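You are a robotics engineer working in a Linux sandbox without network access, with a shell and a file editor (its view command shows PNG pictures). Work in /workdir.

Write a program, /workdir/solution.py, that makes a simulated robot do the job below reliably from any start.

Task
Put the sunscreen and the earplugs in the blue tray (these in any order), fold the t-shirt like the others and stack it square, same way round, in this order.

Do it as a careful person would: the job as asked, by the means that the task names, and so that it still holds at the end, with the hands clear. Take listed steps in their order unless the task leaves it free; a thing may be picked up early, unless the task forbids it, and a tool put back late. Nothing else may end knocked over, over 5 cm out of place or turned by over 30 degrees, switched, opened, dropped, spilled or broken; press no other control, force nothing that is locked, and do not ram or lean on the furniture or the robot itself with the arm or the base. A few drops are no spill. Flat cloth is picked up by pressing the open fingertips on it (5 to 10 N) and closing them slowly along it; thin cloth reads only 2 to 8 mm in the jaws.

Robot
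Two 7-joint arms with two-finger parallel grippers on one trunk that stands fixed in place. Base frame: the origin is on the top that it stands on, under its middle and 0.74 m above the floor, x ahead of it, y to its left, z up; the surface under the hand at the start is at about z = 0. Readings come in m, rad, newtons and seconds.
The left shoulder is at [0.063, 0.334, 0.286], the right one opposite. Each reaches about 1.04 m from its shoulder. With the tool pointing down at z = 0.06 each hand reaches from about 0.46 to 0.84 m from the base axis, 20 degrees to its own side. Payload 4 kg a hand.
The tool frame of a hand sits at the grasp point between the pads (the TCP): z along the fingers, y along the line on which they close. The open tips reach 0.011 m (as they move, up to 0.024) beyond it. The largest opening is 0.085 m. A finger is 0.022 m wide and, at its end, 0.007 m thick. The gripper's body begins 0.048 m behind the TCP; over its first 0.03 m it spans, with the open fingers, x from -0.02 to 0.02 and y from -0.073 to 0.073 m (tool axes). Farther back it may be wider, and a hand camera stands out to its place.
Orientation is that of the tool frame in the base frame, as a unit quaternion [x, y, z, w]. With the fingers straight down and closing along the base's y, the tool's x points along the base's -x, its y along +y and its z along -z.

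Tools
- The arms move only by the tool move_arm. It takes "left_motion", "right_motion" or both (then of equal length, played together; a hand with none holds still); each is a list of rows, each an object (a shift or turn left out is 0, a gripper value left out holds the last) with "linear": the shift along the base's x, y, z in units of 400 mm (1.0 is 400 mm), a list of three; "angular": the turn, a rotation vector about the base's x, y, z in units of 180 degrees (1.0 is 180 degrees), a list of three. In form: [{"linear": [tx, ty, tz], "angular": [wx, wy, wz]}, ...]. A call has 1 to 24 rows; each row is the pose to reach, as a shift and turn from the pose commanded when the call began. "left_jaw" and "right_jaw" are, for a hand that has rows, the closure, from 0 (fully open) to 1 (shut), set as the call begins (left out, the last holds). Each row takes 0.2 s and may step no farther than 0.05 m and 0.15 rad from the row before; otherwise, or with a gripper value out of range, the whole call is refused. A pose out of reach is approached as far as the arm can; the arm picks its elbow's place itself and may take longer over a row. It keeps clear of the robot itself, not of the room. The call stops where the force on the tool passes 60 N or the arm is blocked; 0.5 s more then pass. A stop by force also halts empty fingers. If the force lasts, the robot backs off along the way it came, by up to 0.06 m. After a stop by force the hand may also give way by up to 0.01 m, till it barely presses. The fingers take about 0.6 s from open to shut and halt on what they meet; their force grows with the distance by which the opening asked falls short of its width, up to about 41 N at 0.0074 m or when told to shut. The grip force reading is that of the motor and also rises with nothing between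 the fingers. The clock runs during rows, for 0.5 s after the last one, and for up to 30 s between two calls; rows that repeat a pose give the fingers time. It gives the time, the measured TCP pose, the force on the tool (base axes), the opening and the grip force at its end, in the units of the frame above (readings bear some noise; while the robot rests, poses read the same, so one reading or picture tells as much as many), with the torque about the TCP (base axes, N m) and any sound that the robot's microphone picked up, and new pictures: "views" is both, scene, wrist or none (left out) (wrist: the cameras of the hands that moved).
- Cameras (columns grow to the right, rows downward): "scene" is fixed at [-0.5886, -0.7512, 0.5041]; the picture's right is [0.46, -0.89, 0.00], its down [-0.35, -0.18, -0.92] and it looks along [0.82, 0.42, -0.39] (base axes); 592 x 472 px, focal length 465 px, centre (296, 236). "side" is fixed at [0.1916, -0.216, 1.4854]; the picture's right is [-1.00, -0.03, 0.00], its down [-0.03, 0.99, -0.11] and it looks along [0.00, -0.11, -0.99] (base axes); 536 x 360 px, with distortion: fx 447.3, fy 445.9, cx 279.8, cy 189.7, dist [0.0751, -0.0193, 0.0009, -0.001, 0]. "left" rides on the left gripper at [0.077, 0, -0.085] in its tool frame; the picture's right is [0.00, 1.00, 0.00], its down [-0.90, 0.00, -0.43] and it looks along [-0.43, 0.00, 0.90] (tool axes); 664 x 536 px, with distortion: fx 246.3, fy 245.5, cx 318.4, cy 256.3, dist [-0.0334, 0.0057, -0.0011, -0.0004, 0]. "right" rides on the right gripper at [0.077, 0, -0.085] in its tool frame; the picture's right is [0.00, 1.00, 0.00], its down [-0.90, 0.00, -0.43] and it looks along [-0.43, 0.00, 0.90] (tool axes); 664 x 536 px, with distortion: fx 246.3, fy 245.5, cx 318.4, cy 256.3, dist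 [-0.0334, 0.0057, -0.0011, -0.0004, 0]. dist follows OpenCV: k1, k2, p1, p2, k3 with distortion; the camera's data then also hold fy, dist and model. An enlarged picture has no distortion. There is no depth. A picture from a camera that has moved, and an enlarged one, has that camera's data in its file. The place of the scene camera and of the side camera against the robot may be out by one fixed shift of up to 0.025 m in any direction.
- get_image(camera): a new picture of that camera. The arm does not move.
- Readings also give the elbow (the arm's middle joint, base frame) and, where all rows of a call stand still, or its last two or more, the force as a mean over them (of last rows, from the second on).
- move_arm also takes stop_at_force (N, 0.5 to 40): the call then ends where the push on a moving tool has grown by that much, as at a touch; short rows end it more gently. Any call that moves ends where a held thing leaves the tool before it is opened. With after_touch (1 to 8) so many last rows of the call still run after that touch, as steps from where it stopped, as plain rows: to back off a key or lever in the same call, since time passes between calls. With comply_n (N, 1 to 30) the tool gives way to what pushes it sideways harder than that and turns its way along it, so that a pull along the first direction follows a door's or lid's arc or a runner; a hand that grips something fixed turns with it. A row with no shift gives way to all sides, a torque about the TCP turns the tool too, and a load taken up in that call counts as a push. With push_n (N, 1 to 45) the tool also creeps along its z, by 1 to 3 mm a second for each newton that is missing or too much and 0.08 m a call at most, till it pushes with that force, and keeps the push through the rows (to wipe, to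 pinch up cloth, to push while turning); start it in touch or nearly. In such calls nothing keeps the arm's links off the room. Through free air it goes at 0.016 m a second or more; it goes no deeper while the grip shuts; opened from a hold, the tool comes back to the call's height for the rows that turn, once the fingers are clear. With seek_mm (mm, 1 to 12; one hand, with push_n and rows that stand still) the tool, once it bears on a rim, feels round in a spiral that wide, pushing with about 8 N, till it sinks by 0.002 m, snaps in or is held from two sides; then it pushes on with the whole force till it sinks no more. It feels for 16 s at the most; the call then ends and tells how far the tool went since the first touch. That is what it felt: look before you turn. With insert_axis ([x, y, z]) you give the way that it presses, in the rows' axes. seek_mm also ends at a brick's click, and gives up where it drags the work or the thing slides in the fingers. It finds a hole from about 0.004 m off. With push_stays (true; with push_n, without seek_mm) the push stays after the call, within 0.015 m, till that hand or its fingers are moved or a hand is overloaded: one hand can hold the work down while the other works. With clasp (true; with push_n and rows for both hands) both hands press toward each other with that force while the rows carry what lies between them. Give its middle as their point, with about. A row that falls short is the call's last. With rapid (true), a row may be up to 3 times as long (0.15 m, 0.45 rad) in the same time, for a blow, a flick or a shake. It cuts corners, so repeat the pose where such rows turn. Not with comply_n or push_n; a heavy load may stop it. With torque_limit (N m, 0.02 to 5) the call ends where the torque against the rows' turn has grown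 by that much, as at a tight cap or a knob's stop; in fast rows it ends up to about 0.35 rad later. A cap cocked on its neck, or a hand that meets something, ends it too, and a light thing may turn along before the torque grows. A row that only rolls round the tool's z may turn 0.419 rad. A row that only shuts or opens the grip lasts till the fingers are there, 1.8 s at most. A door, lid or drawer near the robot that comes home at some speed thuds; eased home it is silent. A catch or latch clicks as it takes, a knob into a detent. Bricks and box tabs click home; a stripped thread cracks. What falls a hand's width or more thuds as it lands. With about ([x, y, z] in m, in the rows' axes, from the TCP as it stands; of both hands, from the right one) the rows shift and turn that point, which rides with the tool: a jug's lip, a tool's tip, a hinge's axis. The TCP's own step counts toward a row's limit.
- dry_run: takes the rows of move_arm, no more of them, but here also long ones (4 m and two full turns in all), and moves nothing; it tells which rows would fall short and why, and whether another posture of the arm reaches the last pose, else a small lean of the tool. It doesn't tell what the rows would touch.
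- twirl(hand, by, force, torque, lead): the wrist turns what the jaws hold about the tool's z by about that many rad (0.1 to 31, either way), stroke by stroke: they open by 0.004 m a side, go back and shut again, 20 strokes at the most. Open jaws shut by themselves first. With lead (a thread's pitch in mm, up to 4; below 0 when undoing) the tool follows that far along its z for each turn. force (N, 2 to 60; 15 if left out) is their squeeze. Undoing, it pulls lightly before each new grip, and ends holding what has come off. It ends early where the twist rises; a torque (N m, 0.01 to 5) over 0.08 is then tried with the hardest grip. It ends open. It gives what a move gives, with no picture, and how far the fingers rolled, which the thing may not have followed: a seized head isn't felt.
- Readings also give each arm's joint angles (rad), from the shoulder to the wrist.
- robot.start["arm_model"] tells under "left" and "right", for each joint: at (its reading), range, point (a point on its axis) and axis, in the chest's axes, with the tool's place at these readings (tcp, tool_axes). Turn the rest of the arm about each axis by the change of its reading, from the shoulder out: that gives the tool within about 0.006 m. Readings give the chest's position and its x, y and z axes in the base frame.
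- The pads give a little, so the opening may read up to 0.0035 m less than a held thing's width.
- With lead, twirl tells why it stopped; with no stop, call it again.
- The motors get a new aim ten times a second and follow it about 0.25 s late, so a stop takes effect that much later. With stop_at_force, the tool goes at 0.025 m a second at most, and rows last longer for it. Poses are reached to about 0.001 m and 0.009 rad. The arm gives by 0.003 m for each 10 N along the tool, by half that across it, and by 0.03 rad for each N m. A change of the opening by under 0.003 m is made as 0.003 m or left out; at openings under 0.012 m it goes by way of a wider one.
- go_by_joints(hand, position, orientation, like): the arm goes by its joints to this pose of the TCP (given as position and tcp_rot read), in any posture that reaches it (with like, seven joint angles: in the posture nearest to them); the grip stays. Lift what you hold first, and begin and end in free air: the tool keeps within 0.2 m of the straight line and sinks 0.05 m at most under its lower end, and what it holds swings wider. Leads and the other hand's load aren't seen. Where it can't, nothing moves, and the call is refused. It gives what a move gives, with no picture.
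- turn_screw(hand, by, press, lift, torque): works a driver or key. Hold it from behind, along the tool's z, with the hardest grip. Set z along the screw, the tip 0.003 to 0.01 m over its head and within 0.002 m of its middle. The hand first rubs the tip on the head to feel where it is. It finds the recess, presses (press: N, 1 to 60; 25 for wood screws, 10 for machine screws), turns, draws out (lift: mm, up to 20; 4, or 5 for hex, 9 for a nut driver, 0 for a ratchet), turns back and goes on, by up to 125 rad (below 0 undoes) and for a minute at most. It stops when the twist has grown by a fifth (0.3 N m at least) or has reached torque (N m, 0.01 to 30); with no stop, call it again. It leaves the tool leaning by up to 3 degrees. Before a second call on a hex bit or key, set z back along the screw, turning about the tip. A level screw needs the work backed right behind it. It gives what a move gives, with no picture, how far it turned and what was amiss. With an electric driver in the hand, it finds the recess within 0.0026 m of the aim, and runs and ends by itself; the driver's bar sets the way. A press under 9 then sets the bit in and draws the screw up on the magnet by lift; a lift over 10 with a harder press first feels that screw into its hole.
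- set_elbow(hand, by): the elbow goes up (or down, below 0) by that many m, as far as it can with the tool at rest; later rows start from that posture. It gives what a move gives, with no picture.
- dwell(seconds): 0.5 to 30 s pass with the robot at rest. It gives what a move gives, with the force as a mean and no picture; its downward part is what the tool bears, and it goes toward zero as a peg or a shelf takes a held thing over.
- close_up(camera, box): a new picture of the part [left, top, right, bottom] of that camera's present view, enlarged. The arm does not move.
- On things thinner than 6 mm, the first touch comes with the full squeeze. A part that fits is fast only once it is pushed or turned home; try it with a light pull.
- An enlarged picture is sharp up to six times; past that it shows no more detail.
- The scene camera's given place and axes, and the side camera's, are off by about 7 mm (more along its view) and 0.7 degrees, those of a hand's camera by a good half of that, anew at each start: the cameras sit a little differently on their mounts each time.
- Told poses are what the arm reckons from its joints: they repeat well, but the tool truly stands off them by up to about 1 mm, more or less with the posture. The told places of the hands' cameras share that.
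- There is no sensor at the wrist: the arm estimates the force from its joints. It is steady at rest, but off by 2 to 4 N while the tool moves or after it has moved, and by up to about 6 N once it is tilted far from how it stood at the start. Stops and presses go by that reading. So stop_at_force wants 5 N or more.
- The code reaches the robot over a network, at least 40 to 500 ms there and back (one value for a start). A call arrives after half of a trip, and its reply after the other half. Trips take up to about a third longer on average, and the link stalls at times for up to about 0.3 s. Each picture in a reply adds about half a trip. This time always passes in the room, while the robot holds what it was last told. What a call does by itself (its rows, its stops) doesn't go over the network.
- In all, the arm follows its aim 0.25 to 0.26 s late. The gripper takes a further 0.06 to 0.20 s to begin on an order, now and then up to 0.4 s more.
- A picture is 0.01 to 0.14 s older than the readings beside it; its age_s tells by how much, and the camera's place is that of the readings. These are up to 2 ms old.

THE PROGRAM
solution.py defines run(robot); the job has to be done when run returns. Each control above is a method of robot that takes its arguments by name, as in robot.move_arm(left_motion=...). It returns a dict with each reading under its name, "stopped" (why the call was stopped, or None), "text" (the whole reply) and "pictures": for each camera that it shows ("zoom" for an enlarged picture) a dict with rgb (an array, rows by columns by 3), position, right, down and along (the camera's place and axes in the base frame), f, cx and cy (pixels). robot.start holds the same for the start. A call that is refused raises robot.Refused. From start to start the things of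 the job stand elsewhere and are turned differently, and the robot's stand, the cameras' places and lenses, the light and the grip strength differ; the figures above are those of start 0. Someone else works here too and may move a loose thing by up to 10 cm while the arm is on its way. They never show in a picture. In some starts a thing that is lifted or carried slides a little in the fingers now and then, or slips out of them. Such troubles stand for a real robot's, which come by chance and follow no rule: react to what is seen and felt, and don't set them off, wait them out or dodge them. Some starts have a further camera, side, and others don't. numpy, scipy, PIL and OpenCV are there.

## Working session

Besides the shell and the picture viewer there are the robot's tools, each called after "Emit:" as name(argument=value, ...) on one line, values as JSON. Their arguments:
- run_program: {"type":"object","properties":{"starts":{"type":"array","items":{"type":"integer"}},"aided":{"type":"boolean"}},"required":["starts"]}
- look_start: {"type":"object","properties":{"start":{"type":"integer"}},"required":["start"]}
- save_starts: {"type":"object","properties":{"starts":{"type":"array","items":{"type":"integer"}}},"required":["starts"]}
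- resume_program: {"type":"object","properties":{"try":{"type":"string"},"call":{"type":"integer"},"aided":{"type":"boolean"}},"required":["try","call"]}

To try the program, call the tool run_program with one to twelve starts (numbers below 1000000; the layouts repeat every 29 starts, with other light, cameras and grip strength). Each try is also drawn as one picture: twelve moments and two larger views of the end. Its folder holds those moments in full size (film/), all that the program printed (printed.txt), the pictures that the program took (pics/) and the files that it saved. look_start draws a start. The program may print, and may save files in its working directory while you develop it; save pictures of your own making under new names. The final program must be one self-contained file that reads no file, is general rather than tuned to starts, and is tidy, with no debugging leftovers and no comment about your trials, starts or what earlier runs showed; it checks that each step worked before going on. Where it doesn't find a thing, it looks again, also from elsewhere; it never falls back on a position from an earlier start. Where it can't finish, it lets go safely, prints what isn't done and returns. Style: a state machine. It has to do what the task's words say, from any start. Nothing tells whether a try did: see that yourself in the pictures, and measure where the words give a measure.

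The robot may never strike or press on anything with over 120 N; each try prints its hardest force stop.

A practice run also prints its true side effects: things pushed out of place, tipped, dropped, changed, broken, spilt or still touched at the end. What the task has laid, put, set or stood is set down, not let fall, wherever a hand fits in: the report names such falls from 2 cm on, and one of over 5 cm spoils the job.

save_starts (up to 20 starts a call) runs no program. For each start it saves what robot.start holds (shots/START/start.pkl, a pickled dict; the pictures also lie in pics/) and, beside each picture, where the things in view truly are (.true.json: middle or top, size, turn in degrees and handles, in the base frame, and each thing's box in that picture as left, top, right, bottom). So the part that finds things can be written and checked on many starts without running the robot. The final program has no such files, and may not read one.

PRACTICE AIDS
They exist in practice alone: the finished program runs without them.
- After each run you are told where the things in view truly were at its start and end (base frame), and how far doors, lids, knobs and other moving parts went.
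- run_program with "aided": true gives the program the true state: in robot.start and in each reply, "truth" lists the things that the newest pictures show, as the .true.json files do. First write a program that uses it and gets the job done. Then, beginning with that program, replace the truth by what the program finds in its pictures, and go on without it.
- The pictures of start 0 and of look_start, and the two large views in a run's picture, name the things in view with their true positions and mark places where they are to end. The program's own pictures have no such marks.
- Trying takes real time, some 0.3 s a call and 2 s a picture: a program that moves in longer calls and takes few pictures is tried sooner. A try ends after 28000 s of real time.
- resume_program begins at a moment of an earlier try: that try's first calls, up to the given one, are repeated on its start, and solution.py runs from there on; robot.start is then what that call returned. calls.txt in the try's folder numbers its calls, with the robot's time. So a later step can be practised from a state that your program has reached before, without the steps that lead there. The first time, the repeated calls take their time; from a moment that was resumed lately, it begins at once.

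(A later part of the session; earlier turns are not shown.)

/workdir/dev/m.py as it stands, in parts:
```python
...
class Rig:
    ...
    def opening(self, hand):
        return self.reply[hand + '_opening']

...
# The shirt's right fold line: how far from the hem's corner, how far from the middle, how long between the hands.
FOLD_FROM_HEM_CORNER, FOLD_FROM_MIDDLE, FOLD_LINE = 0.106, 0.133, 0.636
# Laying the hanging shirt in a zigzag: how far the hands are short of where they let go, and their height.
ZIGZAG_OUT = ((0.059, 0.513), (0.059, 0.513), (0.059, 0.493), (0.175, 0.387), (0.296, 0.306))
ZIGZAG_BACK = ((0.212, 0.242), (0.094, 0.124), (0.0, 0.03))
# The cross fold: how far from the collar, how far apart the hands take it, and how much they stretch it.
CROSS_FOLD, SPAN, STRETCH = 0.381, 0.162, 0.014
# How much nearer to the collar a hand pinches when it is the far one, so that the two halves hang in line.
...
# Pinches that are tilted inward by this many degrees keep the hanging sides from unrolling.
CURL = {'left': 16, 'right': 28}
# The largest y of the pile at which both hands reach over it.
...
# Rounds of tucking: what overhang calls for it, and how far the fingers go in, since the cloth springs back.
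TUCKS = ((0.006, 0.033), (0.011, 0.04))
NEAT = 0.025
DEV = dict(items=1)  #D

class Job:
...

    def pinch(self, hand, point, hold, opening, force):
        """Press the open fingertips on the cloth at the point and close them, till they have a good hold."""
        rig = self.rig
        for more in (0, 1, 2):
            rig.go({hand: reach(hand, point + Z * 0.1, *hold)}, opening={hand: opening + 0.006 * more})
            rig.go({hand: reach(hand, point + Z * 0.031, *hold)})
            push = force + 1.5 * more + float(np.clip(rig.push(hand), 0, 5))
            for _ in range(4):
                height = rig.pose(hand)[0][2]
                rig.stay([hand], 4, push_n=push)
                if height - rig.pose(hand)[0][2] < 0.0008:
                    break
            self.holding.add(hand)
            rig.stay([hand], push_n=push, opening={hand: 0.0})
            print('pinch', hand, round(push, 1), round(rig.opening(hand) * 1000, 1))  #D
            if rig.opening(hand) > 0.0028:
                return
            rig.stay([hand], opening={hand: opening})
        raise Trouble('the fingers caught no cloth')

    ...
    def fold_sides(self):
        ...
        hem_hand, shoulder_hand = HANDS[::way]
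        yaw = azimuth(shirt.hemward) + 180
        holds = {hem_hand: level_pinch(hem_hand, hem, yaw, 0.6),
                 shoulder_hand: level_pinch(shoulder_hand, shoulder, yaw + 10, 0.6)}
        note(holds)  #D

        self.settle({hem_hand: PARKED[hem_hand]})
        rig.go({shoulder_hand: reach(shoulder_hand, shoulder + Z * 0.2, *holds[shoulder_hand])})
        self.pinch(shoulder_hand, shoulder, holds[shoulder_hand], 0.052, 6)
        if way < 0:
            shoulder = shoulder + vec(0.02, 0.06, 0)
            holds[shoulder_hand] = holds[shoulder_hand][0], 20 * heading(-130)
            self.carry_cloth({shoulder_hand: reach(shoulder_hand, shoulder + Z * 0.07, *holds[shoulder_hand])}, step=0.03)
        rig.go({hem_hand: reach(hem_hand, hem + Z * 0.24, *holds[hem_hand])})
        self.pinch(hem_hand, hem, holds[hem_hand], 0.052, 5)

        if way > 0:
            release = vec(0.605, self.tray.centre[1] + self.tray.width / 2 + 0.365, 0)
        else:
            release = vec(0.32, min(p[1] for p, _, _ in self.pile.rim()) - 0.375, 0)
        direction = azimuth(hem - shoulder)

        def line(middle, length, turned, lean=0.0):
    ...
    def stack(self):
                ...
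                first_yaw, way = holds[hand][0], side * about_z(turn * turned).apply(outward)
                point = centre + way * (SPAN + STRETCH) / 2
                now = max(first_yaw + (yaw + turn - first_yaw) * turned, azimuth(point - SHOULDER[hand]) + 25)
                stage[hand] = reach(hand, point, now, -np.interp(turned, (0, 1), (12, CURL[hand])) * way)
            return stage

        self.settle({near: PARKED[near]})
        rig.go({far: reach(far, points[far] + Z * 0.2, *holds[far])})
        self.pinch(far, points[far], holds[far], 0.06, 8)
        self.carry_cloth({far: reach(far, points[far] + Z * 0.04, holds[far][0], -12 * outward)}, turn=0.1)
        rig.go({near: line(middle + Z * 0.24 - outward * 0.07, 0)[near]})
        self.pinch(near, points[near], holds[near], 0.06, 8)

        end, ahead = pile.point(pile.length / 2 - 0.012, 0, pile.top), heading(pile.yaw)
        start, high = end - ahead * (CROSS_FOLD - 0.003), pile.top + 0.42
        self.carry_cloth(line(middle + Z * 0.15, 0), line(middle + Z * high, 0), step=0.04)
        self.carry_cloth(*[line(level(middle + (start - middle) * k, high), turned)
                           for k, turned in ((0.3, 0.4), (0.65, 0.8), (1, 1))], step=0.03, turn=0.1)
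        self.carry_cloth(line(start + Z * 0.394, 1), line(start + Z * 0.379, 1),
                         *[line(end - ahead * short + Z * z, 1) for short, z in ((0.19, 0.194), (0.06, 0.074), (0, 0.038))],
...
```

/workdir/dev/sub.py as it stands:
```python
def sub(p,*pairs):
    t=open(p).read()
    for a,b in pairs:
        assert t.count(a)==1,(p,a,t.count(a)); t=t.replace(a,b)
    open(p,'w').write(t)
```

View /workdir/dev/o.png

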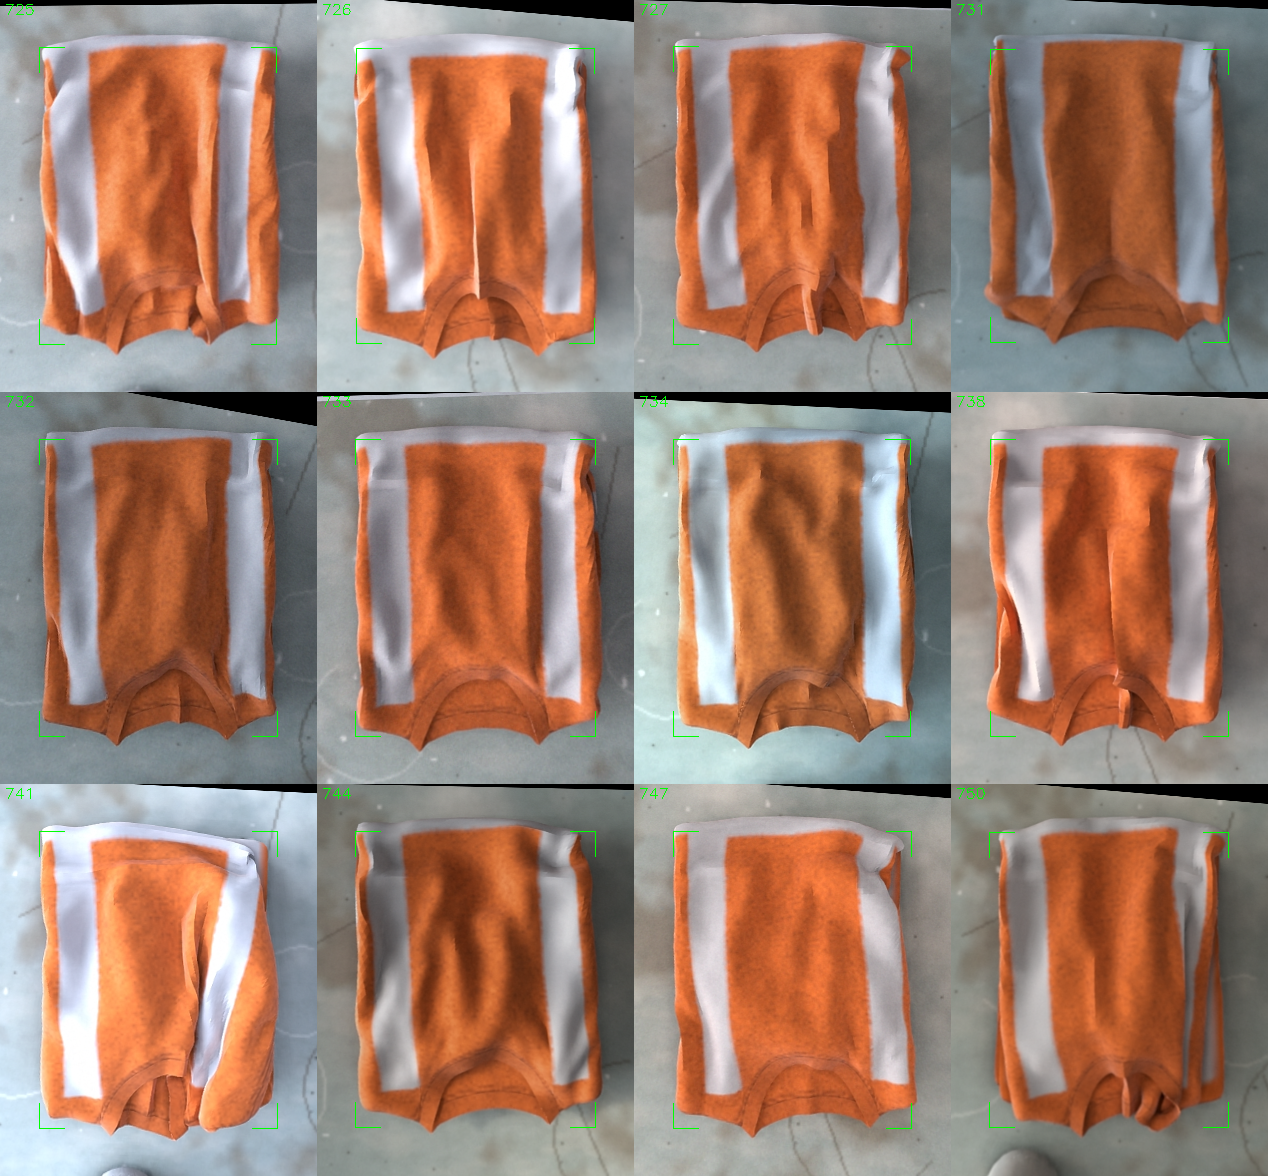

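```bash
cd /workdir/dev; python st.py 029 4 0.0012; grep -A12 "middle" ../runs/029_start750/log.txt | grep -v "^ *$" | cut -c1-200 | tail -14; grep -A26 "middle" ../runs/029_start750/log.txt | tail -14 | cut -c1-330
```

```text
      middle [0.4403, -0.3251, 0.0] 179.1631630720115 (179.1631630720115, array([31.9965869 , -0.46736129, -0.        ])) 95.60049020633932
[118 t=261.2 w=881] | l [0.411, -0.094, 0.42] F[0.5, 1.5, -1.2] o84.7 g0 | r [0.25, -0.779, 0.35] F[0.6, 0.5, 0.1] o85.1 g0 
[119 t=263.8 w=883] | l [0.51, -0.325, 0.197] F[0.8, -0.5, 0.2] o84.7 g0 | r [0.25, -0.779, 0.35] F[0.6, 0.8, 0.3] o85.1 g0 
[120 t=265.3 w=885] | l [0.51, -0.327, 0.099] F[1.2, -1.3, 2.5] o60.0 g0 | r [0.25, -0.779, 0.35] F[0.6, 0.8, 0.1] o85.1 g0 
[121 t=266.7 w=891] | l [0.511, -0.325, 0.027] F[0.8, 0.5, 4.4] o60.0 g0 | r [0.25, -0.779, 0.35] F[0.8, 0.6, 0.1] o85.1 g0 
[122 t=268.5 w=918] | l [0.514, -0.327, 0.026] F[-1.8, 1.4, 9.2] o60.4 g2 | r [0.25, -0.779, 0.35] F[0.8, 0.7, 0.1] o85.1 g0 
[123 t=270.2 w=947] | l [0.516, -0.327, 0.026] F[-2.4, 1.3, 11.5] o60.8 g3 | r [0.25, -0.779, 0.35] F[0.6, 0.7, 0.1] o85.1 g0 
[124 t=272.9 w=990] | l [0.518, -0.327, 0.03] F[-0.8, 2.0, 13.3] o6.5 g22 | r [0.25, -0.779, 0.35] F[0.8, 0.8, 0.0] o85.1 g0 
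[125 t=275.2 w=1034] | l [0.52, -0.319, 0.032] F[2.0, -0.2, 4.5] o6.1 g22 | r [0.25, -0.779, 0.35] F[0.6, 0.6, 0.1] o85.1 g0 
[126 t=278.2 w=1079] | l [0.52, -0.319, 0.032] F[1.8, 0.1, 4.5] o6.1 g22 | r [0.277, -0.324, 0.239] F[-0.8, -0.1, 0.0] o85.1 g0 
[127 t=280.6 w=1118] | l [0.52, -0.318, 0.032] F[1.8, 0.2, 4.4] o6.5 g22 | r [0.356, -0.323, 0.099] F[0.9, 0.5, 0.1] o60.4 g0 
[128 t=281.9 w=1140] | l [0.52, -0.318, 0.032] F[2.0, 0.3, 4.4] o6.5 g22 | r [0.358, -0.324, 0.031] F[-0.5, 1.1, -0.5] o60.4 g0 
[129 t=283.6 w=1170] | l [0.52, -0.318, 0.032] F[1.9, 0.1, 4.5] o6.5 g22 | r [0.359, -0.324, 0.024] F[-1.5, 0.1, 7.9] o60.8 g1 
[130 t=285.3 w=1203] | l [0.52, -0.318, 0.032] F[1.7, 0.2, 4.4] o6.5 g22 | r [0.359, -0.324, 0.024] F[-1.8, 0.4, 8.3] o60.8 g2 
[131 t=287.9 w=1278] | l [0.52, -0.318, 0.032] F[1.8, 0.2, 4.5] o6.5 g22 | r [0.359, -0.324, 0.029] F[0.5, 1.3, 9.2] o7.6 g24 
[132 t=291.4 w=1358] | l [0.52, -0.313, 0.445] F[-1.4, 1.1, -1.3] o6.1 g21 | r [0.347, -0.323, 0.452] F[2.5, 0.5, -1.3] o7.2 g22 
[133 t=295.9 w=1447] | l [0.358, -0.016, 0.455] F[0.4, -0.7, -1.1] o6.1 g20 | r [0.25, -0.158, 0.455] F[0.0, 1.4, -1.0] o6.8 g22 
[134 t=299.6 w=1518] | l [0.124, 0.314, 0.455] F[0.3, -2.1, -1.3] o5.7 g20 | r [0.139, 0.124, 0.453] F[-0.5, 2.3, -0.7] o6.8 g22 
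[135 t=304.6 w=1646] | l [0.5, 0.344, 0.076] F[-2.4, -1.7, 0.5] o6.1 g20 | r [0.515, 0.156, 0.076] F[-2.9, 2.0, 4.4] o7.2 g22 
[136 t=307.1 w=1771] | l [0.501, 0.344, 0.078] F[0.0, 0.8, -2.9] o52.8 g0 | r [0.514, 0.158, 0.077] F[0.6, 0.4, -0.5] o52.4 g0 
[137 t=309.3 w=1795] | l [0.502, 0.345, 0.174] F[-0.2, 1.1, -0.6] o52.8 g0 | r [0.519, 0.154, 0.171] F[0.5, 0.7, -0.5] o52.4 g0 
[138 t=311.4 w=1798] | l [0.451, 0.446, 0.274] F[-0.4, 0.7, -1.5] o52.8 g0 | r [0.438, 0.004, 0.272] F[0.8, -0.1, 0.4] o52.4 g0 
      STATE tuck_sides
[139 t=317.7 w=1805] | l [0.452, 0.446, 0.273] F[-0.6, 0.5, -1.6] o52.8 g0 | r [0.45, -0.312, 0.349] F[-0.2, 0.6, 0.1] o52.4 g0 
[140 t=321.0 w=1811] | l [0.344, 0.238, 0.42] F[0.9, 0.3, 0.0] o52.8 g0 | r [0.45, -0.312, 0.35] F[-0.2, 0.7, 0.0] o52.4 g0 
[141 t=322.6 w=1813] | l [0.316, 0.238, 0.42] F[1.6, 2.1, -0.7] o85.1 g0 | r [0.45, -0.312, 0.35] F[-0.4, 0.7, 0.3] o52.4 g0 
      STATE check_stack
```

View /workdir/dev/o.png

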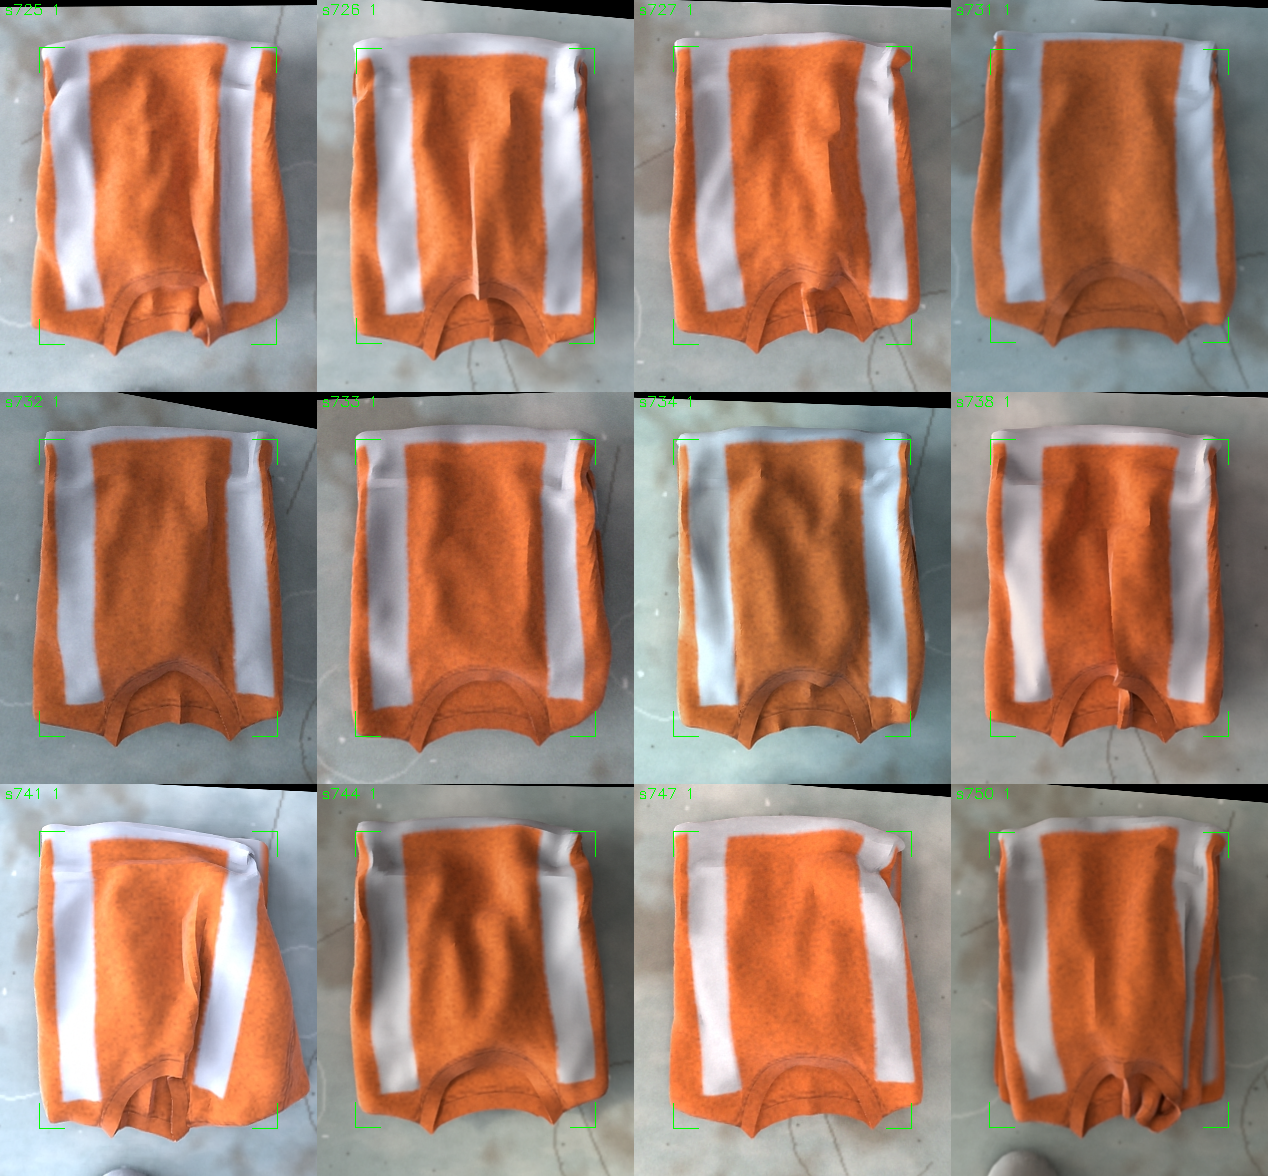

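```bash
cd /workdir/dev; python st.py 020 6 0.0018; python tz.py 020 | cut -c1-3,18-200
```

```text
020
A  s581  shL  154 z 46 shR -148 z 47 | fold  123 -134 x 187 173 | neck -168   -4 | top 77 open 0.30 r7.6 l7.6
A  s584  shL  144 z 49 shR -159 z 33 | fold  126 -135 x 183 179 | neck -164  -15 | top 78 open 0.30 r8.4 l7.2
A  s585  shL  134 z 48 shR -145 z 37 | fold  127 -147 x 186 165 | neck -171   -2 | top 81 open 0.30 r8.0 l7.1
A  s593  shL  145 z 44 shR -146 z 32 | fold  122 -134 x 186 172 | neck -168    0 | top 81 open 0.30 r7.6 l6.5
A  s595  shL  165 z 35 shR -143 z 53 | fold  133 -119 x 175 172 | neck -172   -4 | top 79 open 0.30 r7.2 l7.2
A  s601  shL  145 z 35 shR -147 z 45 | fold  125 -132 x 185 168 | neck -171   -9 | top 82 open 0.30 r7.2 l7.6
A  s602  shL  144 z 48 shR -143 z 54 | fold  146 -117 x 180 178 | neck -166   -2 | top 80 open 0.30 r7.9 l6.9
B  s587  shL  165 z 34 shR -151 z 43 | fold  139 -123 x 179 186 | neck -162  -18 | top 78 open 0.31 l6.9 r8.0
B  s588  shL  151 z 44 shR -155 z 35 | fold  131 -121 x 182 188 | neck -166   -4 | top 79 open 0.30 l7.6 r7.2
B  s589  shL  159 z 36 shR -142 z 46 | fold  133 -130 x 176 173 | neck -167   -9 | top 78 open 0.30 l8.0 r7.7
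B  s591  shL  149 z 51 shR -154 z 36 | fold  130 -141 x 188 175 | neck -164  -21 | top 81 open 0.30 l7.2 r7.6
B  s605  shL  146 z 49 shR -172 z 36 | fold  147 -114 x 183 188 | neck -166  -13 | top 79 open 0.31 l6.7 r7.9
```

View /workdir/dev/o.png

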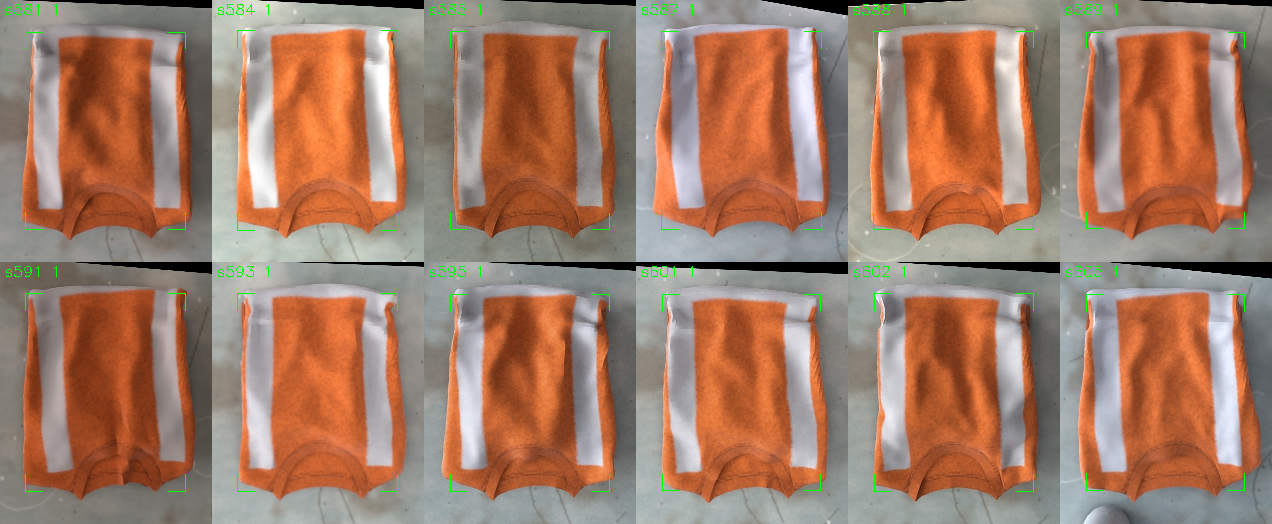

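```bash
cd /workdir/dev; python - <<'E'
import glob,re,numpy as np
for run in ('020','021','024','025','029'):
    R={'A':[],'B':[]}
    for d in sorted(glob.glob(f'/workdir/runs/{run}_start*')):
        log=open(d+'/log.txt').read()
        b=re.search(r'strip Box\(centre=array\((\[[^\]]*\])\), yaw=([-\d.]+), length=([\d.]+).*edges ([-\d.]+) ([-\d.]+) tips (.*)',log)
        if not b or not eval(b[6]): continue
        t=eval(b[6]); R['A' if float(b[2])>0 else 'B'].append(1000*(t[1]-float(b[5])-float(b[4])*t[0]))
    print(run,{k:(round(np.mean(v),1),round(np.std(v),1)) for k,v in R.items()})
P=[]
for d in sorted(glob.glob('/workdir/runs/02[0-9]_start*/printed.txt')):
    t=open(d).read()
    if 'strip' in t: P+=[float(x) for x in re.findall(r'pinch \w+ [\d.]+ ([\d.]+)',t[t.index('strip'):])]
print(np.sort(P)[:14],len(P),np.sort(P)[-6:])
E
```

```text
020 {'A': (np.float64(-5.6), np.float64(4.6)), 'B': (np.float64(-8.0), np.float64(8.4))}
021 {'A': (np.float64(-6.9), np.float64(5.7)), 'B': (np.float64(-8.4), np.float64(4.5))}
024 {'A': (np.float64(-1.5), np.float64(3.7)), 'B': (np.float64(-4.7), np.float64(3.9))}
025 {'A': (np.float64(-1.1), np.float64(2.8)), 'B': (np.float64(-7.4), np.float64(0.0))}
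029 {'A': (np.float64(-12.4), np.float64(1.8)), 'B': (np.float64(-11.6), np.float64(5.1))}
[3.2 5.5 6.  6.  6.1 6.1 6.3 6.3 6.3 6.4 6.4 6.4 6.4 6.5] 142 [ 8.9  8.9  9.  11.5 12.  12.9]
```

```bash
cd /workdir/dev; python - <<'E'
from sub import sub
sub('src/d_job.py',
("""ZIGZAG_OUT = ((0.059, 0.513), (0.059, 0.513), (0.059, 0.493), (0.175, 0.387), (0.296, 0.306))
ZIGZAG_BACK = ((0.212, 0.242), (0.094, 0.124), (0.0, 0.03))""",
"""ZIGZAG_OUT = ((0.053, 0.513), (0.053, 0.513), (0.053, 0.493), (0.171, 0.386), (0.293, 0.303))
ZIGZAG_BACK = ((0.21, 0.24), (0.093, 0.123), (0.0, 0.03))"""),
("= 0.106, 0.133, 0.636","= 0.1, 0.139, 0.635"),
("0.381, 0.162, 0.014","0.381, 0.178, 0.014"),
("CURL = {'left': 16, 'right': 28}","CURL = {'left': 16, 'right': 20}"),
("TUCKS = ((0.006, 0.033), (0.011, 0.04))","TUCKS = ((0.01, 0.031), (0.013, 0.039))"),
("""NEAT = 0.025
""","""# The least opening of jaws that hold a pinch of the spread shirt, and of the shirt with a side folded under it.
SINGLE, DOUBLE = 0.0028, 0.005
NEAT = 0.025
"""),
("def pinch(self, hand, point, hold, opening, force):","def pinch(self, hand, point, hold, opening, force, thickness):"),
("        for more in (0, 1, 2):\n","        for more, least in enumerate((thickness, thickness, SINGLE)):\n"),
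("if rig.opening(hand) > 0.0028:","if rig.opening(hand) > least:"),
("0.052, 6)","0.052, 6, SINGLE)"),("0.052, 5)","0.052, 5, SINGLE)"),
("holds[far], 0.06, 8)","holds[far], 0.06, 8, DOUBLE)"),("holds[near], 0.06, 8)","holds[near], 0.06, 8, DOUBLE)"))
E
python build.py dev m.py a_base b_see c_plan d_job; python mock.py "{}" 0 1 2 7 9 16 25; python build.py dev ../solution.py a_base b_see c_plan d_job
```

```text
0 -0.73 182/0 220/20 180/12 | S:lq6=2@53 S:rq4=4@38
1 -0.33 185/0 195/0 180/0 | S:lq6=7@55 S:arms=17@56 S:reach r=-1@55 S:reach l=-1@59
2 -0.43 183/8 193/0 180/0 | S:lq6=7@55 S:arms=17@56 S:reach r=-1@55 S:reach l=-1@59
7 -0.68 185/0 195/20 180/4 | S:lq6=6@53 S:rq4=7@38 S:reach r=-1@56
9 -0.73 185/0 219/20 180/10 | S:lq6=7@53 S:rq4=5@38
16 -0.73 183/0 213/20 180/16 | S:lq6=1@53 S:rq4=3@38 T:lq4=7@67
25 -0.78 185/0 223/20 180/32 | Z:lq6=7@17 S:lq6=-2@53 S:rq4=4@38 T:lq4=3@61
```

Emit:
run_program(starts=[754,757,758,761,763,766,768,770,771,774,779,781], aided=true)

```text
start 754: the program ran to its end; ended at 359 s after 182 calls; force stops 0; side effects: none; picture: runs/030_start754/film.png
truly, at the start (base frame, m): sunscreen middle [0.085, -0.174, 0.056], turned 50.0 degrees; blue tray top [0.44, -0.73, 0.004], turned 90.0 degrees; earplugs middle [0.081, -0.612, 0.023], turned 139.0 degrees; orange t-shirt middle [0.414, -0.278, 0.011], its own corners (two of the hem, then the upper outer ends) [[0.64, -0.563, 0.002], [0.62, -0.086, 0.001], [0.301, 0.089, 0.009], [0.329, -0.6, 0.001]], the middle of its top edge [0.217, -0.243, 0.002], 65% lying open; blue tray middle [0.44, -0.73, 0.02], turned 90.0 degrees; folded orange t-shirt middle [0.365, 0.308, 0.029], turned 92.0 degrees
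truly, at the end (base frame, m): sunscreen middle [0.385, -0.753, 0.06], turned -114.0 degrees; blue tray top [0.44, -0.73, 0.004], turned 90.0 degrees; earplugs middle [0.493, -0.732, 0.027], turned -150.0 degrees; orange t-shirt middle [0.387, 0.306, 0.052], its own corners (two of the hem, then the upper outer ends) [[0.265, 0.228, 0.046], [0.272, 0.377, 0.043], [0.295, 0.317, 0.042], [0.276, 0.284, 0.043]], the middle of its top edge [0.199, 0.301, 0.045], 30% lying open; folded orange t-shirt middle [0.365, 0.308, 0.029], turned 92.0 degrees; folded orange t-shirt middle [0.37, 0.314, 0.01], turned 90.0 degrees; blue tray middle [0.44, -0.73, 0.02], turned 90.0 degrees; padlock middle [0.08, -0.47, 0.008], turned -93.0 degrees
pinch left 6.0 4.5
pinch right 5.0 4.5
held [4.5, 4.5]
strip [0.688 0.266]
pinch left 8.5 7.2
pinch right 8.0 7.7
held [6.7, 7.7]
edges [  7 -74  20 -38]
edges [   7  -71   15 -112]
edges [  7 -65  11 -93]
stack (array([-0.002, -0.   ]), np.float64(0.0)) [-0.002  0.003  0.364  0.302  0.066]
Done.

start 757: the program ran to its end; ended at 405 s after 190 calls; force stops 0; side effects: none; picture: runs/030_start757/film.png
truly, at the start (base frame, m): sunscreen middle [0.163, 0.118, 0.056], turned -116.0 degrees; blue tray top [0.44, -0.33, 0.004], turned 90.0 degrees; earplugs middle [0.014, 0.165, 0.023], turned 28.0 degrees; orange t-shirt middle [0.417, 0.148, 0.011], its own corners (two of the hem, then the upper outer ends) [[0.656, -0.126, 0.002], [0.614, 0.35, 0.002], [0.287, 0.51, 0.009], [0.347, -0.178, 0.001]], the middle of its top edge [0.218, 0.174, 0.002], 66% lying open; blue tray middle [0.44, -0.33, 0.02], turned 90.0 degrees
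truly, at the end (base frame, m): sunscreen middle [0.386, -0.354, 0.06], turned 169.0 degrees; blue tray top [0.44, -0.33, 0.004], turned 90.0 degrees; earplugs middle [0.495, -0.329, 0.027], turned -87.0 degrees; orange t-shirt middle [0.444, 0.739, 0.052], its own corners (two of the hem, then the upper outer ends) [[0.338, 0.65, 0.045], [0.343, 0.787, 0.044], [0.345, 0.733, 0.04], [0.332, 0.729, 0.054]], the middle of its top edge [0.248, 0.719, 0.041], 30% lying open; blue tray middle [0.44, -0.33, 0.02], turned 90.0 degrees
pinch right 6.2 4.0
pinch left 5.0 4.8
held [3.6, 3.2]
strip [0.687 0.264]
pinch right 8.2 7.2
pinch left 9.2 6.8
held [7.2, 7.2]
edges [  6 -35  12 -98]
edges [  6 -28   2 -27]
edges [  7 -42   2 -25]
stack (array([-0.   ,  0.004]), np.float64(1.5)) [-0.009  0.002  0.367  0.291  0.064]
Done.

start 758: the program ran to its end; ended at 392 s after 189 calls; force stops 0; side effects: none; picture: runs/030_start758/film.png
truly, at the start (base frame, m): sunscreen middle [0.103, 0.094, 0.056], turned -121.0 degrees; blue tray top [0.44, -0.33, 0.004], turned 90.0 degrees; earplugs middle [0.151, -0.189, 0.023], turned 70.0 degrees; orange t-shirt middle [0.433, 0.133, 0.011], its own corners (two of the hem, then the upper outer ends) [[0.658, -0.153, 0.002], [0.641, 0.324, 0.001], [0.322, 0.501, 0.009], [0.347, -0.188, 0.001]], the middle of its top edge [0.237, 0.169, 0.002], 65% lying open; blue tray middle [0.44, -0.33, 0.02], turned 90.0 degrees
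truly, at the end (base frame, m): sunscreen middle [0.383, -0.351, 0.06], turned 150.0 degrees; blue tray top [0.44, -0.33, 0.004], turned 90.0 degrees; earplugs middle [0.494, -0.326, 0.027], turned 10.0 degrees; orange t-shirt middle [0.435, 0.71, 0.053], its own corners (two of the hem, then the upper outer ends) [[0.315, 0.658, 0.044], [0.34, 0.778, 0.045], [0.337, 0.697, 0.043], [0.331, 0.716, 0.05]], the middle of its top edge [0.236, 0.705, 0.041], 30% lying open; blue tray middle [0.44, -0.33, 0.02], turned 90.0 degrees
pinch right 6.8 3.9
pinch left 5.2 3.6
held [3.6, 3.6]
strip [0.692 0.274]
pinch right 8.0 6.8
pinch left 8.1 7.5
held [7.5, 6.5]
edges [ 14 -63  15 -86]
edges [ 10 -37   3 -37]
edges [ 10 -35   3 -36]
stack (array([-0.004,  0.006]), np.float64(0.5)) [-0.008  0.004  0.368  0.295  0.062]
Done.

start 761: the program ran to its end; ended at 389 s after 183 calls; force stops 0; side effects: none; picture: runs/030_start761/film.png
truly, at the start (base frame, m): sunscreen middle [0.125, -0.085, 0.056], turned 172.0 degrees; blue tray top [0.44, -0.68, 0.004], turned 90.0 degrees; earplugs middle [0.071, -0.534, 0.023], turned 156.0 degrees; orange t-shirt middle [0.417, -0.202, 0.011], its own corners (two of the hem, then the upper outer ends) [[0.656, -0.476, 0.002], [0.614, 0.0, 0.002], [0.287, 0.16, 0.009], [0.347, -0.528, 0.001]], the middle of its top edge [0.218, -0.176, 0.002], 66% lying open; blue tray middle [0.44, -0.68, 0.02], turned 90.0 degrees
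truly, at the end (base frame, m): sunscreen middle [0.386, -0.704, 0.06], turned 51.0 degrees; blue tray top [0.44, -0.68, 0.004], turned 90.0 degrees; earplugs middle [0.499, -0.681, 0.027], turned -133.0 degrees; orange t-shirt middle [0.402, 0.371, 0.054], its own corners (two of the hem, then the upper outer ends) [[0.283, 0.285, 0.051], [0.29, 0.409, 0.041], [0.307, 0.369, 0.062], [0.303, 0.342, 0.045]], the middle of its top edge [0.221, 0.358, 0.041], 29% lying open; folded orange t-shirt middle [0.378, 0.366, 0.029], turned 100.0 degrees; folded orange t-shirt middle [0.382, 0.373, 0.01], turned 97.0 degrees; blue tray middle [0.44, -0.68, 0.02], turned 90.0 degrees; padlock middle [0.08, -0.42, 0.008], turned -93.0 degrees
pinch left 6.4 6.0
pinch right 5.3 3.6
held [3.6, 3.6]
strip [0.698 0.268]
pinch left 8.0 6.0
pinch right 9.7 8.4
held [5.6, 8.0]
edges [ 14 -46  22 -72]
edges [  7 -48  17 -48]
edges [  8 -51   4 -33]
stack (array([0.008, 0.002]), np.float64(-1.5)) [0.007 0.001 0.367 0.294 0.068]
Done.

start 763: the program ran to its end; ended at 467 s after 207 calls; force stops 0; side effects: none; picture: runs/030_start763/film.png
truly, at the start (base frame, m): sunscreen middle [0.12, -0.036, 0.056], turned 177.0 degrees; blue tray top [0.44, -0.73, 0.004], turned 90.0 degrees; earplugs middle [0.13, -0.666, 0.023], turned -28.0 degrees; orange t-shirt middle [0.413, -0.283, 0.011], its own corners (two of the hem, then the upper outer ends) [[0.652, -0.558, 0.002], [0.61, -0.082, 0.001], [0.284, 0.079, 0.009], [0.342, -0.609, 0.001]], the middle of its top edge [0.214, -0.257, 0.002], 65% lying open; blue tray middle [0.44, -0.73, 0.02], turned 90.0 degrees
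truly, at the end (base frame, m): sunscreen middle [0.386, -0.756, 0.06], turned 57.0 degrees; blue tray top [0.44, -0.73, 0.004], turned 90.0 degrees; earplugs middle [0.494, -0.732, 0.027], turned 43.0 degrees; orange t-shirt middle [0.395, 0.323, 0.054], its own corners (two of the hem, then the upper outer ends) [[0.287, 0.248, 0.046], [0.264, 0.388, 0.043], [0.281, 0.335, 0.041], [0.289, 0.304, 0.059]], the middle of its top edge [0.208, 0.304, 0.041], 29% lying open; folded orange t-shirt middle [0.372, 0.324, 0.029], turned 94.0 degrees; folded orange t-shirt middle [0.377, 0.33, 0.01], turned 91.0 degrees; blue tray middle [0.44, -0.73, 0.02], turned 90.0 degrees; padlock middle [0.08, -0.47, 0.008], turned -93.0 degrees
Trouble: a move ended early: stopped in row 8 (right hand): the held thing left the tool; the commanded pose is now the measured one.
pinch left 6.7 3.1
pinch right 7.3 3.1
held [3.1, 3.1]
strip [0.694 0.265]
pinch left 8.0 8.1
pinch right 10.3 7.1
held [7.7, 6.8]
edges [  13 -124   14  -73]
edges [  3 -39   8 -56]
edges [  3 -42   8 -54]
stack (array([ 0.004, -0.002]), np.float64(2.0)) [-0.    -0.001  0.376  0.297  0.066]
Done.

start 766: the program ran to its end; ended at 433 s after 215 calls; force stops 0; side effects: none; picture: runs/030_start766/film.png
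truly, at the start (base frame, m): sunscreen middle [0.144, 0.023, 0.056], turned -60.0 degrees; blue tray top [0.44, -0.33, 0.004], turned 90.0 degrees; earplugs middle [0.044, -0.189, 0.023], turned 64.0 degrees; orange t-shirt middle [0.406, 0.131, 0.011], its own corners (two of the hem, then the upper outer ends) [[0.639, -0.15, 0.002], [0.609, 0.327, 0.001], [0.286, 0.496, 0.009], [0.328, -0.193, 0.001]], the middle of its top edge [0.209, 0.162, 0.002], 65% lying open; blue tray middle [0.44, -0.33, 0.02], turned 90.0 degrees
truly, at the end (base frame, m): sunscreen middle [0.387, -0.353, 0.06], turned -135.0 degrees; blue tray top [0.44, -0.33, 0.004], turned 90.0 degrees; earplugs middle [0.495, -0.329, 0.027], turned -24.0 degrees; orange t-shirt middle [0.503, 0.714, 0.053], its own corners (two of the hem, then the upper outer ends) [[0.388, 0.619, 0.044], [0.391, 0.78, 0.048], [0.409, 0.683, 0.049], [0.392, 0.661, 0.058]], the middle of its top edge [0.314, 0.7, 0.041], 30% lying open; blue tray middle [0.44, -0.33, 0.02], turned 90.0 degrees
missed earplugs False 0.0851
pinch right 6.0 4.0
pinch left 6.1 6.3
held [3.6, 3.6]
strip [0.695 0.27 ]
pinch right 8.4 8.3
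pinch left 8.0 6.9
held [6.9, 7.9]
edges [ 15 -57  12 -79]
edges [ 10 -74   4 -29]
edges [  9 -71   5 -30]
stack (array([0.004, 0.006]), np.float64(2.5)) [-0.003  0.002  0.367  0.294  0.068]
Done.

start 768: the program ran to its end; ended at 396 s after 189 calls; force stops 0; side effects: none; picture: runs/030_start768/film.png
truly, at the start (base frame, m): sunscreen middle [0.022, 0.198, 0.056], turned 144.0 degrees; blue tray top [0.44, -0.33, 0.004], turned 90.0 degrees; earplugs middle [0.014, -0.175, 0.023], turned -158.0 degrees; orange t-shirt middle [0.426, 0.123, 0.011], its own corners (two of the hem, then the upper outer ends) [[0.651, -0.163, 0.002], [0.634, 0.314, 0.001], [0.316, 0.491, 0.009], [0.34, -0.198, 0.001]], the middle of its top edge [0.23, 0.159, 0.002], 65% lying open; blue tray middle [0.44, -0.33, 0.02], turned 90.0 degrees
truly, at the end (base frame, m): sunscreen middle [0.383, -0.353, 0.06], turned 56.0 degrees; blue tray top [0.44, -0.33, 0.004], turned 90.0 degrees; earplugs middle [0.494, -0.329, 0.027], turned 51.0 degrees; orange t-shirt middle [0.46, 0.73, 0.054], its own corners (two of the hem, then the upper outer ends) [[0.342, 0.665, 0.05], [0.348, 0.807, 0.044], [0.365, 0.734, 0.04], [0.357, 0.721, 0.05]], the middle of its top edge [0.266, 0.737, 0.041], 31% lying open; blue tray middle [0.44, -0.33, 0.02], turned 90.0 degrees
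pinch right 6.6 4.0
pinch left 5.4 4.4
held [4.4, 4.0]
strip [0.69  0.255]
pinch right 8.7 6.8
pinch left 8.0 7.6
held [8.0, 6.8]
edges [  10  -69   16 -100]
edges [   9  -67   10 -116]
edges [  10  -71    9 -116]
stack (array([-0.004,  0.006]), np.float64(1.5)) [-0.01   0.004  0.36   0.301  0.066]
Done.

start 770: the program ran to its end; ended at 332 s after 182 calls; force stops 0; side effects: none; picture: runs/030_start770/film.png
truly, at the start (base frame, m): sunscreen middle [0.126, -0.22, 0.056], turned -130.0 degrees; blue tray top [0.44, -0.73, 0.004], turned 90.0 degrees; earplugs middle [0.128, -0.658, 0.023], turned 103.0 degrees; orange t-shirt middle [0.412, -0.274, 0.011], its own corners (two of the hem, then the upper outer ends) [[0.642, -0.556, 0.002], [0.615, -0.079, 0.002], [0.293, 0.092, 0.009], [0.332, -0.597, 0.001]], the middle of its top edge [0.214, -0.242, 0.002], 65% lying open; padlock middle [0.08, -0.47, 0.008], turned -93.0 degrees
truly, at the end (base frame, m): sunscreen middle [0.383, -0.755, 0.06], turned 169.0 degrees; blue tray top [0.44, -0.73, 0.004], turned 90.0 degrees; earplugs middle [0.493, -0.731, 0.027], turned 163.0 degrees; orange t-shirt middle [0.38, 0.294, 0.053], its own corners (two of the hem, then the upper outer ends) [[0.261, 0.207, 0.049], [0.277, 0.318, 0.054], [0.274, 0.278, 0.042], [0.279, 0.312, 0.061]], the middle of its top edge [0.195, 0.272, 0.041], 29% lying open; folded orange t-shirt middle [0.358, 0.296, 0.029], turned 93.0 degrees; folded orange t-shirt middle [0.363, 0.302, 0.01], turned 90.0 degrees; blue tray middle [0.44, -0.73, 0.02], turned 90.0 degrees; padlock middle [0.08, -0.47, 0.008], turned -93.0 degrees
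pinch left 8.8 4.3
pinch right 5.2 6.8
held [3.6, 3.6]
strip [0.689 0.264]
pinch left 8.0 7.9
pinch right 8.2 8.3
held [7.9, 7.6]
edges [  0 -75  25 -80]
edges [  2 -81  14 -71]
edges [  2 -72   6 -44]
stack (array([-0.002, -0.002]), np.float64(1.5)) [-0.003 -0.003  0.37   0.288  0.066]
Done.

start 771: the program ran to its end; ended at 355 s after 179 calls; force stops 0; side effects: none; picture: runs/030_start771/film.png
truly, at the start (base frame, m): sunscreen middle [0.064, -0.125, 0.056], turned -117.0 degrees; blue tray top [0.44, -0.73, 0.004], turned 90.0 degrees; earplugs middle [0.107, -0.612, 0.023], turned -123.0 degrees; orange t-shirt middle [0.407, -0.26, 0.011], its own corners (two of the hem, then the upper outer ends) [[0.634, -0.545, 0.002], [0.614, -0.068, 0.001], [0.294, 0.107, 0.009], [0.323, -0.582, 0.001]], the middle of its top edge [0.211, -0.226, 0.002], 65% lying open; padlock middle [0.08, -0.47, 0.008], turned -93.0 degrees
truly, at the end (base frame, m): sunscreen middle [0.385, -0.757, 0.06], turned 124.0 degrees; blue tray top [0.44, -0.73, 0.004], turned 90.0 degrees; earplugs middle [0.495, -0.731, 0.027], turned -63.0 degrees; orange t-shirt middle [0.471, 0.325, 0.052], its own corners (two of the hem, then the upper outer ends) [[0.355, 0.282, 0.044], [0.377, 0.382, 0.043], [0.348, 0.348, 0.049], [0.362, 0.328, 0.05]], the middle of its top edge [0.282, 0.331, 0.041], 31% lying open; folded orange t-shirt middle [0.45, 0.322, 0.029], turned 87.0 degrees; folded orange t-shirt middle [0.455, 0.327, 0.01], turned 85.0 degrees; blue tray middle [0.44, -0.73, 0.02], turned 90.0 degrees; padlock middle [0.08, -0.47, 0.008], turned -93.0 degrees
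pinch left 6.5 4.4
pinch right 7.0 4.4
held [4.1, 4.4]
strip [0.691 0.272]
pinch left 8.0 7.0
pinch right 9.8 8.1
held [6.7, 8.1]
edges [  15 -103   15  -91]
edges [  9 -51   9 -27]
edges [  8 -48   9 -27]
stack (array([-0.002,  0.004]), np.float64(0.0)) [-0.006 -0.     0.365  0.3    0.064]
Done.

start 774: the program ran to its end; ended at 379 s after 190 calls; force stops 0; side effects: none; picture: runs/030_start774/film.png
truly, at the start (base frame, m): sunscreen middle [0.04, 0.106, 0.056], turned 115.0 degrees; blue tray top [0.44, -0.33, 0.004], turned 90.0 degrees; earplugs middle [0.01, -0.218, 0.023], turned -114.0 degrees; orange t-shirt middle [0.415, 0.121, 0.011], its own corners (two of the hem, then the upper outer ends) [[0.664, -0.144, 0.002], [0.604, 0.329, 0.001], [0.272, 0.478, 0.009], [0.357, -0.207, 0.001]], the middle of its top edge [0.216, 0.139, 0.002], 66% lying open; blue tray middle [0.44, -0.33, 0.02], turned 90.0 degrees
truly, at the end (base frame, m): sunscreen middle [0.384, -0.352, 0.06], turned 25.0 degrees; blue tray top [0.44, -0.33, 0.004], turned 90.0 degrees; earplugs middle [0.495, -0.327, 0.027], turned 96.0 degrees; orange t-shirt middle [0.398, 0.735, 0.053], its own corners (two of the hem, then the upper outer ends) [[0.284, 0.648, 0.041], [0.284, 0.825, 0.048], [0.29, 0.744, 0.046], [0.284, 0.706, 0.051]], the middle of its top edge [0.204, 0.729, 0.041], 30% lying open; blue tray middle [0.44, -0.33, 0.02], turned 90.0 degrees
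pinch right 6.0 5.6
pinch left 5.0 4.4
held [4.4, 3.7]
strip [0.691 0.274]
pinch right 8.0 7.8
pinch left 8.0 6.7
held [6.7, 6.3]
edges [ 18 -41  11 -80]
edges [ 12 -23   4 -66]
edges [ 12 -23   5 -68]
stack (array([-0.002,  0.004]), np.float64(0.5)) [-0.008  0.003  0.361  0.298  0.068]
Done.

start 779: the program ran to its end; ended at 356 s after 202 calls; force stops 0; side effects: none; picture: runs/030_start779/film.png
truly, at the start (base frame, m): sunscreen middle [0.072, -0.633, 0.056], turned -28.0 degrees; blue tray top [0.39, -0.78, 0.004], turned 90.0 degrees; earplugs middle [0.072, -0.723, 0.023], turned 24.0 degrees; orange t-shirt middle [0.375, -0.318, 0.011], its own corners (two of the hem, then the upper outer ends) [[0.613, -0.593, 0.002], [0.573, -0.117, 0.001], [0.246, 0.044, 0.009], [0.304, -0.644, 0.001]], the middle of its top edge [0.177, -0.292, 0.002], 65% lying open; folded orange t-shirt middle [0.338, 0.236, 0.029], turned 95.0 degrees; folded orange t-shirt middle [0.343, 0.242, 0.01], turned 92.0 degrees; blue tray middle [0.39, -0.78, 0.02], turned 90.0 degrees
truly, at the end (base frame, m): sunscreen middle [0.333, -0.807, 0.06], turned 2.0 degrees; blue tray top [0.39, -0.78, 0.004], turned 90.0 degrees; earplugs middle [0.443, -0.785, 0.027], turned 102.0 degrees; orange t-shirt middle [0.366, 0.239, 0.054], its own corners (two of the hem, then the upper outer ends) [[0.269, 0.145, 0.044], [0.252, 0.261, 0.049], [0.274, 0.224, 0.049], [0.251, 0.209, 0.047]], the middle of its top edge [0.177, 0.252, 0.041], 29% lying open; folded orange t-shirt middle [0.339, 0.235, 0.029], turned 95.0 degrees; folded orange t-shirt middle [0.343, 0.241, 0.01], turned 92.0 degrees; blue tray middle [0.39, -0.78, 0.02], turned 90.0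 degrees; padlock middle [0.03, -0.52, 0.008], turned -93.0 degrees
missed earplugs False 0.0852
pinch left 7.4 3.6
pinch right 5.6 3.6
held [3.6, 3.6]
strip [0.688 0.262]
pinch left 9.5 7.2
pinch right 9.5 7.9
held [6.0, 7.9]
edges [  13 -142   15  -88]
edges [   8 -144    7  -87]
edges [   8 -144    7  -85]
stack (array([0.003, 0.034]), np.float64(-1.0)) [-0.005 -0.012  0.37   0.296  0.062]
Not done: the t-shirt is not square with the pile.

start 781: the program ran to its end; ended at 401 s after 189 calls; force stops 0; side effects: none; picture: runs/030_start781/film.png
truly, at the start (base frame, m): sunscreen middle [0.138, 0.008, 0.056], turned -165.0 degrees; blue tray top [0.44, -0.33, 0.004], turned 90.0 degrees; earplugs middle [0.127, -0.202, 0.023], turned 132.0 degrees; orange t-shirt middle [0.406, 0.122, 0.011], its own corners (two of the hem, then the upper outer ends) [[0.65, -0.147, 0.002], [0.599, 0.327, 0.001], [0.269, 0.481, 0.009], [0.342, -0.205, 0.001]], the middle of its top edge [0.207, 0.144, 0.002], 65% lying open; blue tray middle [0.44, -0.33, 0.02], turned 90.0 degrees
truly, at the end (base frame, m): sunscreen middle [0.386, -0.351, 0.06], turned 120.0 degrees; blue tray top [0.44, -0.33, 0.004], turned 90.0 degrees; earplugs middle [0.494, -0.328, 0.027], turned 78.0 degrees; orange t-shirt middle [0.449, 0.726, 0.053], its own corners (two of the hem, then the upper outer ends) [[0.351, 0.634, 0.042], [0.341, 0.755, 0.043], [0.353, 0.717, 0.042], [0.345, 0.673, 0.044]], the middle of its top edge [0.254, 0.7, 0.041], 30% lying open; blue tray middle [0.44, -0.33, 0.02], turned 90.0 degrees
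pinch right 6.1 5.2
pinch left 6.6 3.2
held [3.2, 3.2]
strip [0.695 0.264]
pinch right 8.9 7.6
pinch left 8.3 7.6
held [7.6, 7.6]
edges [ 15 -90  11 -96]
edges [  7 -91   1 -67]
edges [  8 -89   0 -64]
stack (array([-0.001,  0.016]), np.float64(2.5)) [-0.003  0.003  0.368  0.292  0.066]
Done.
```

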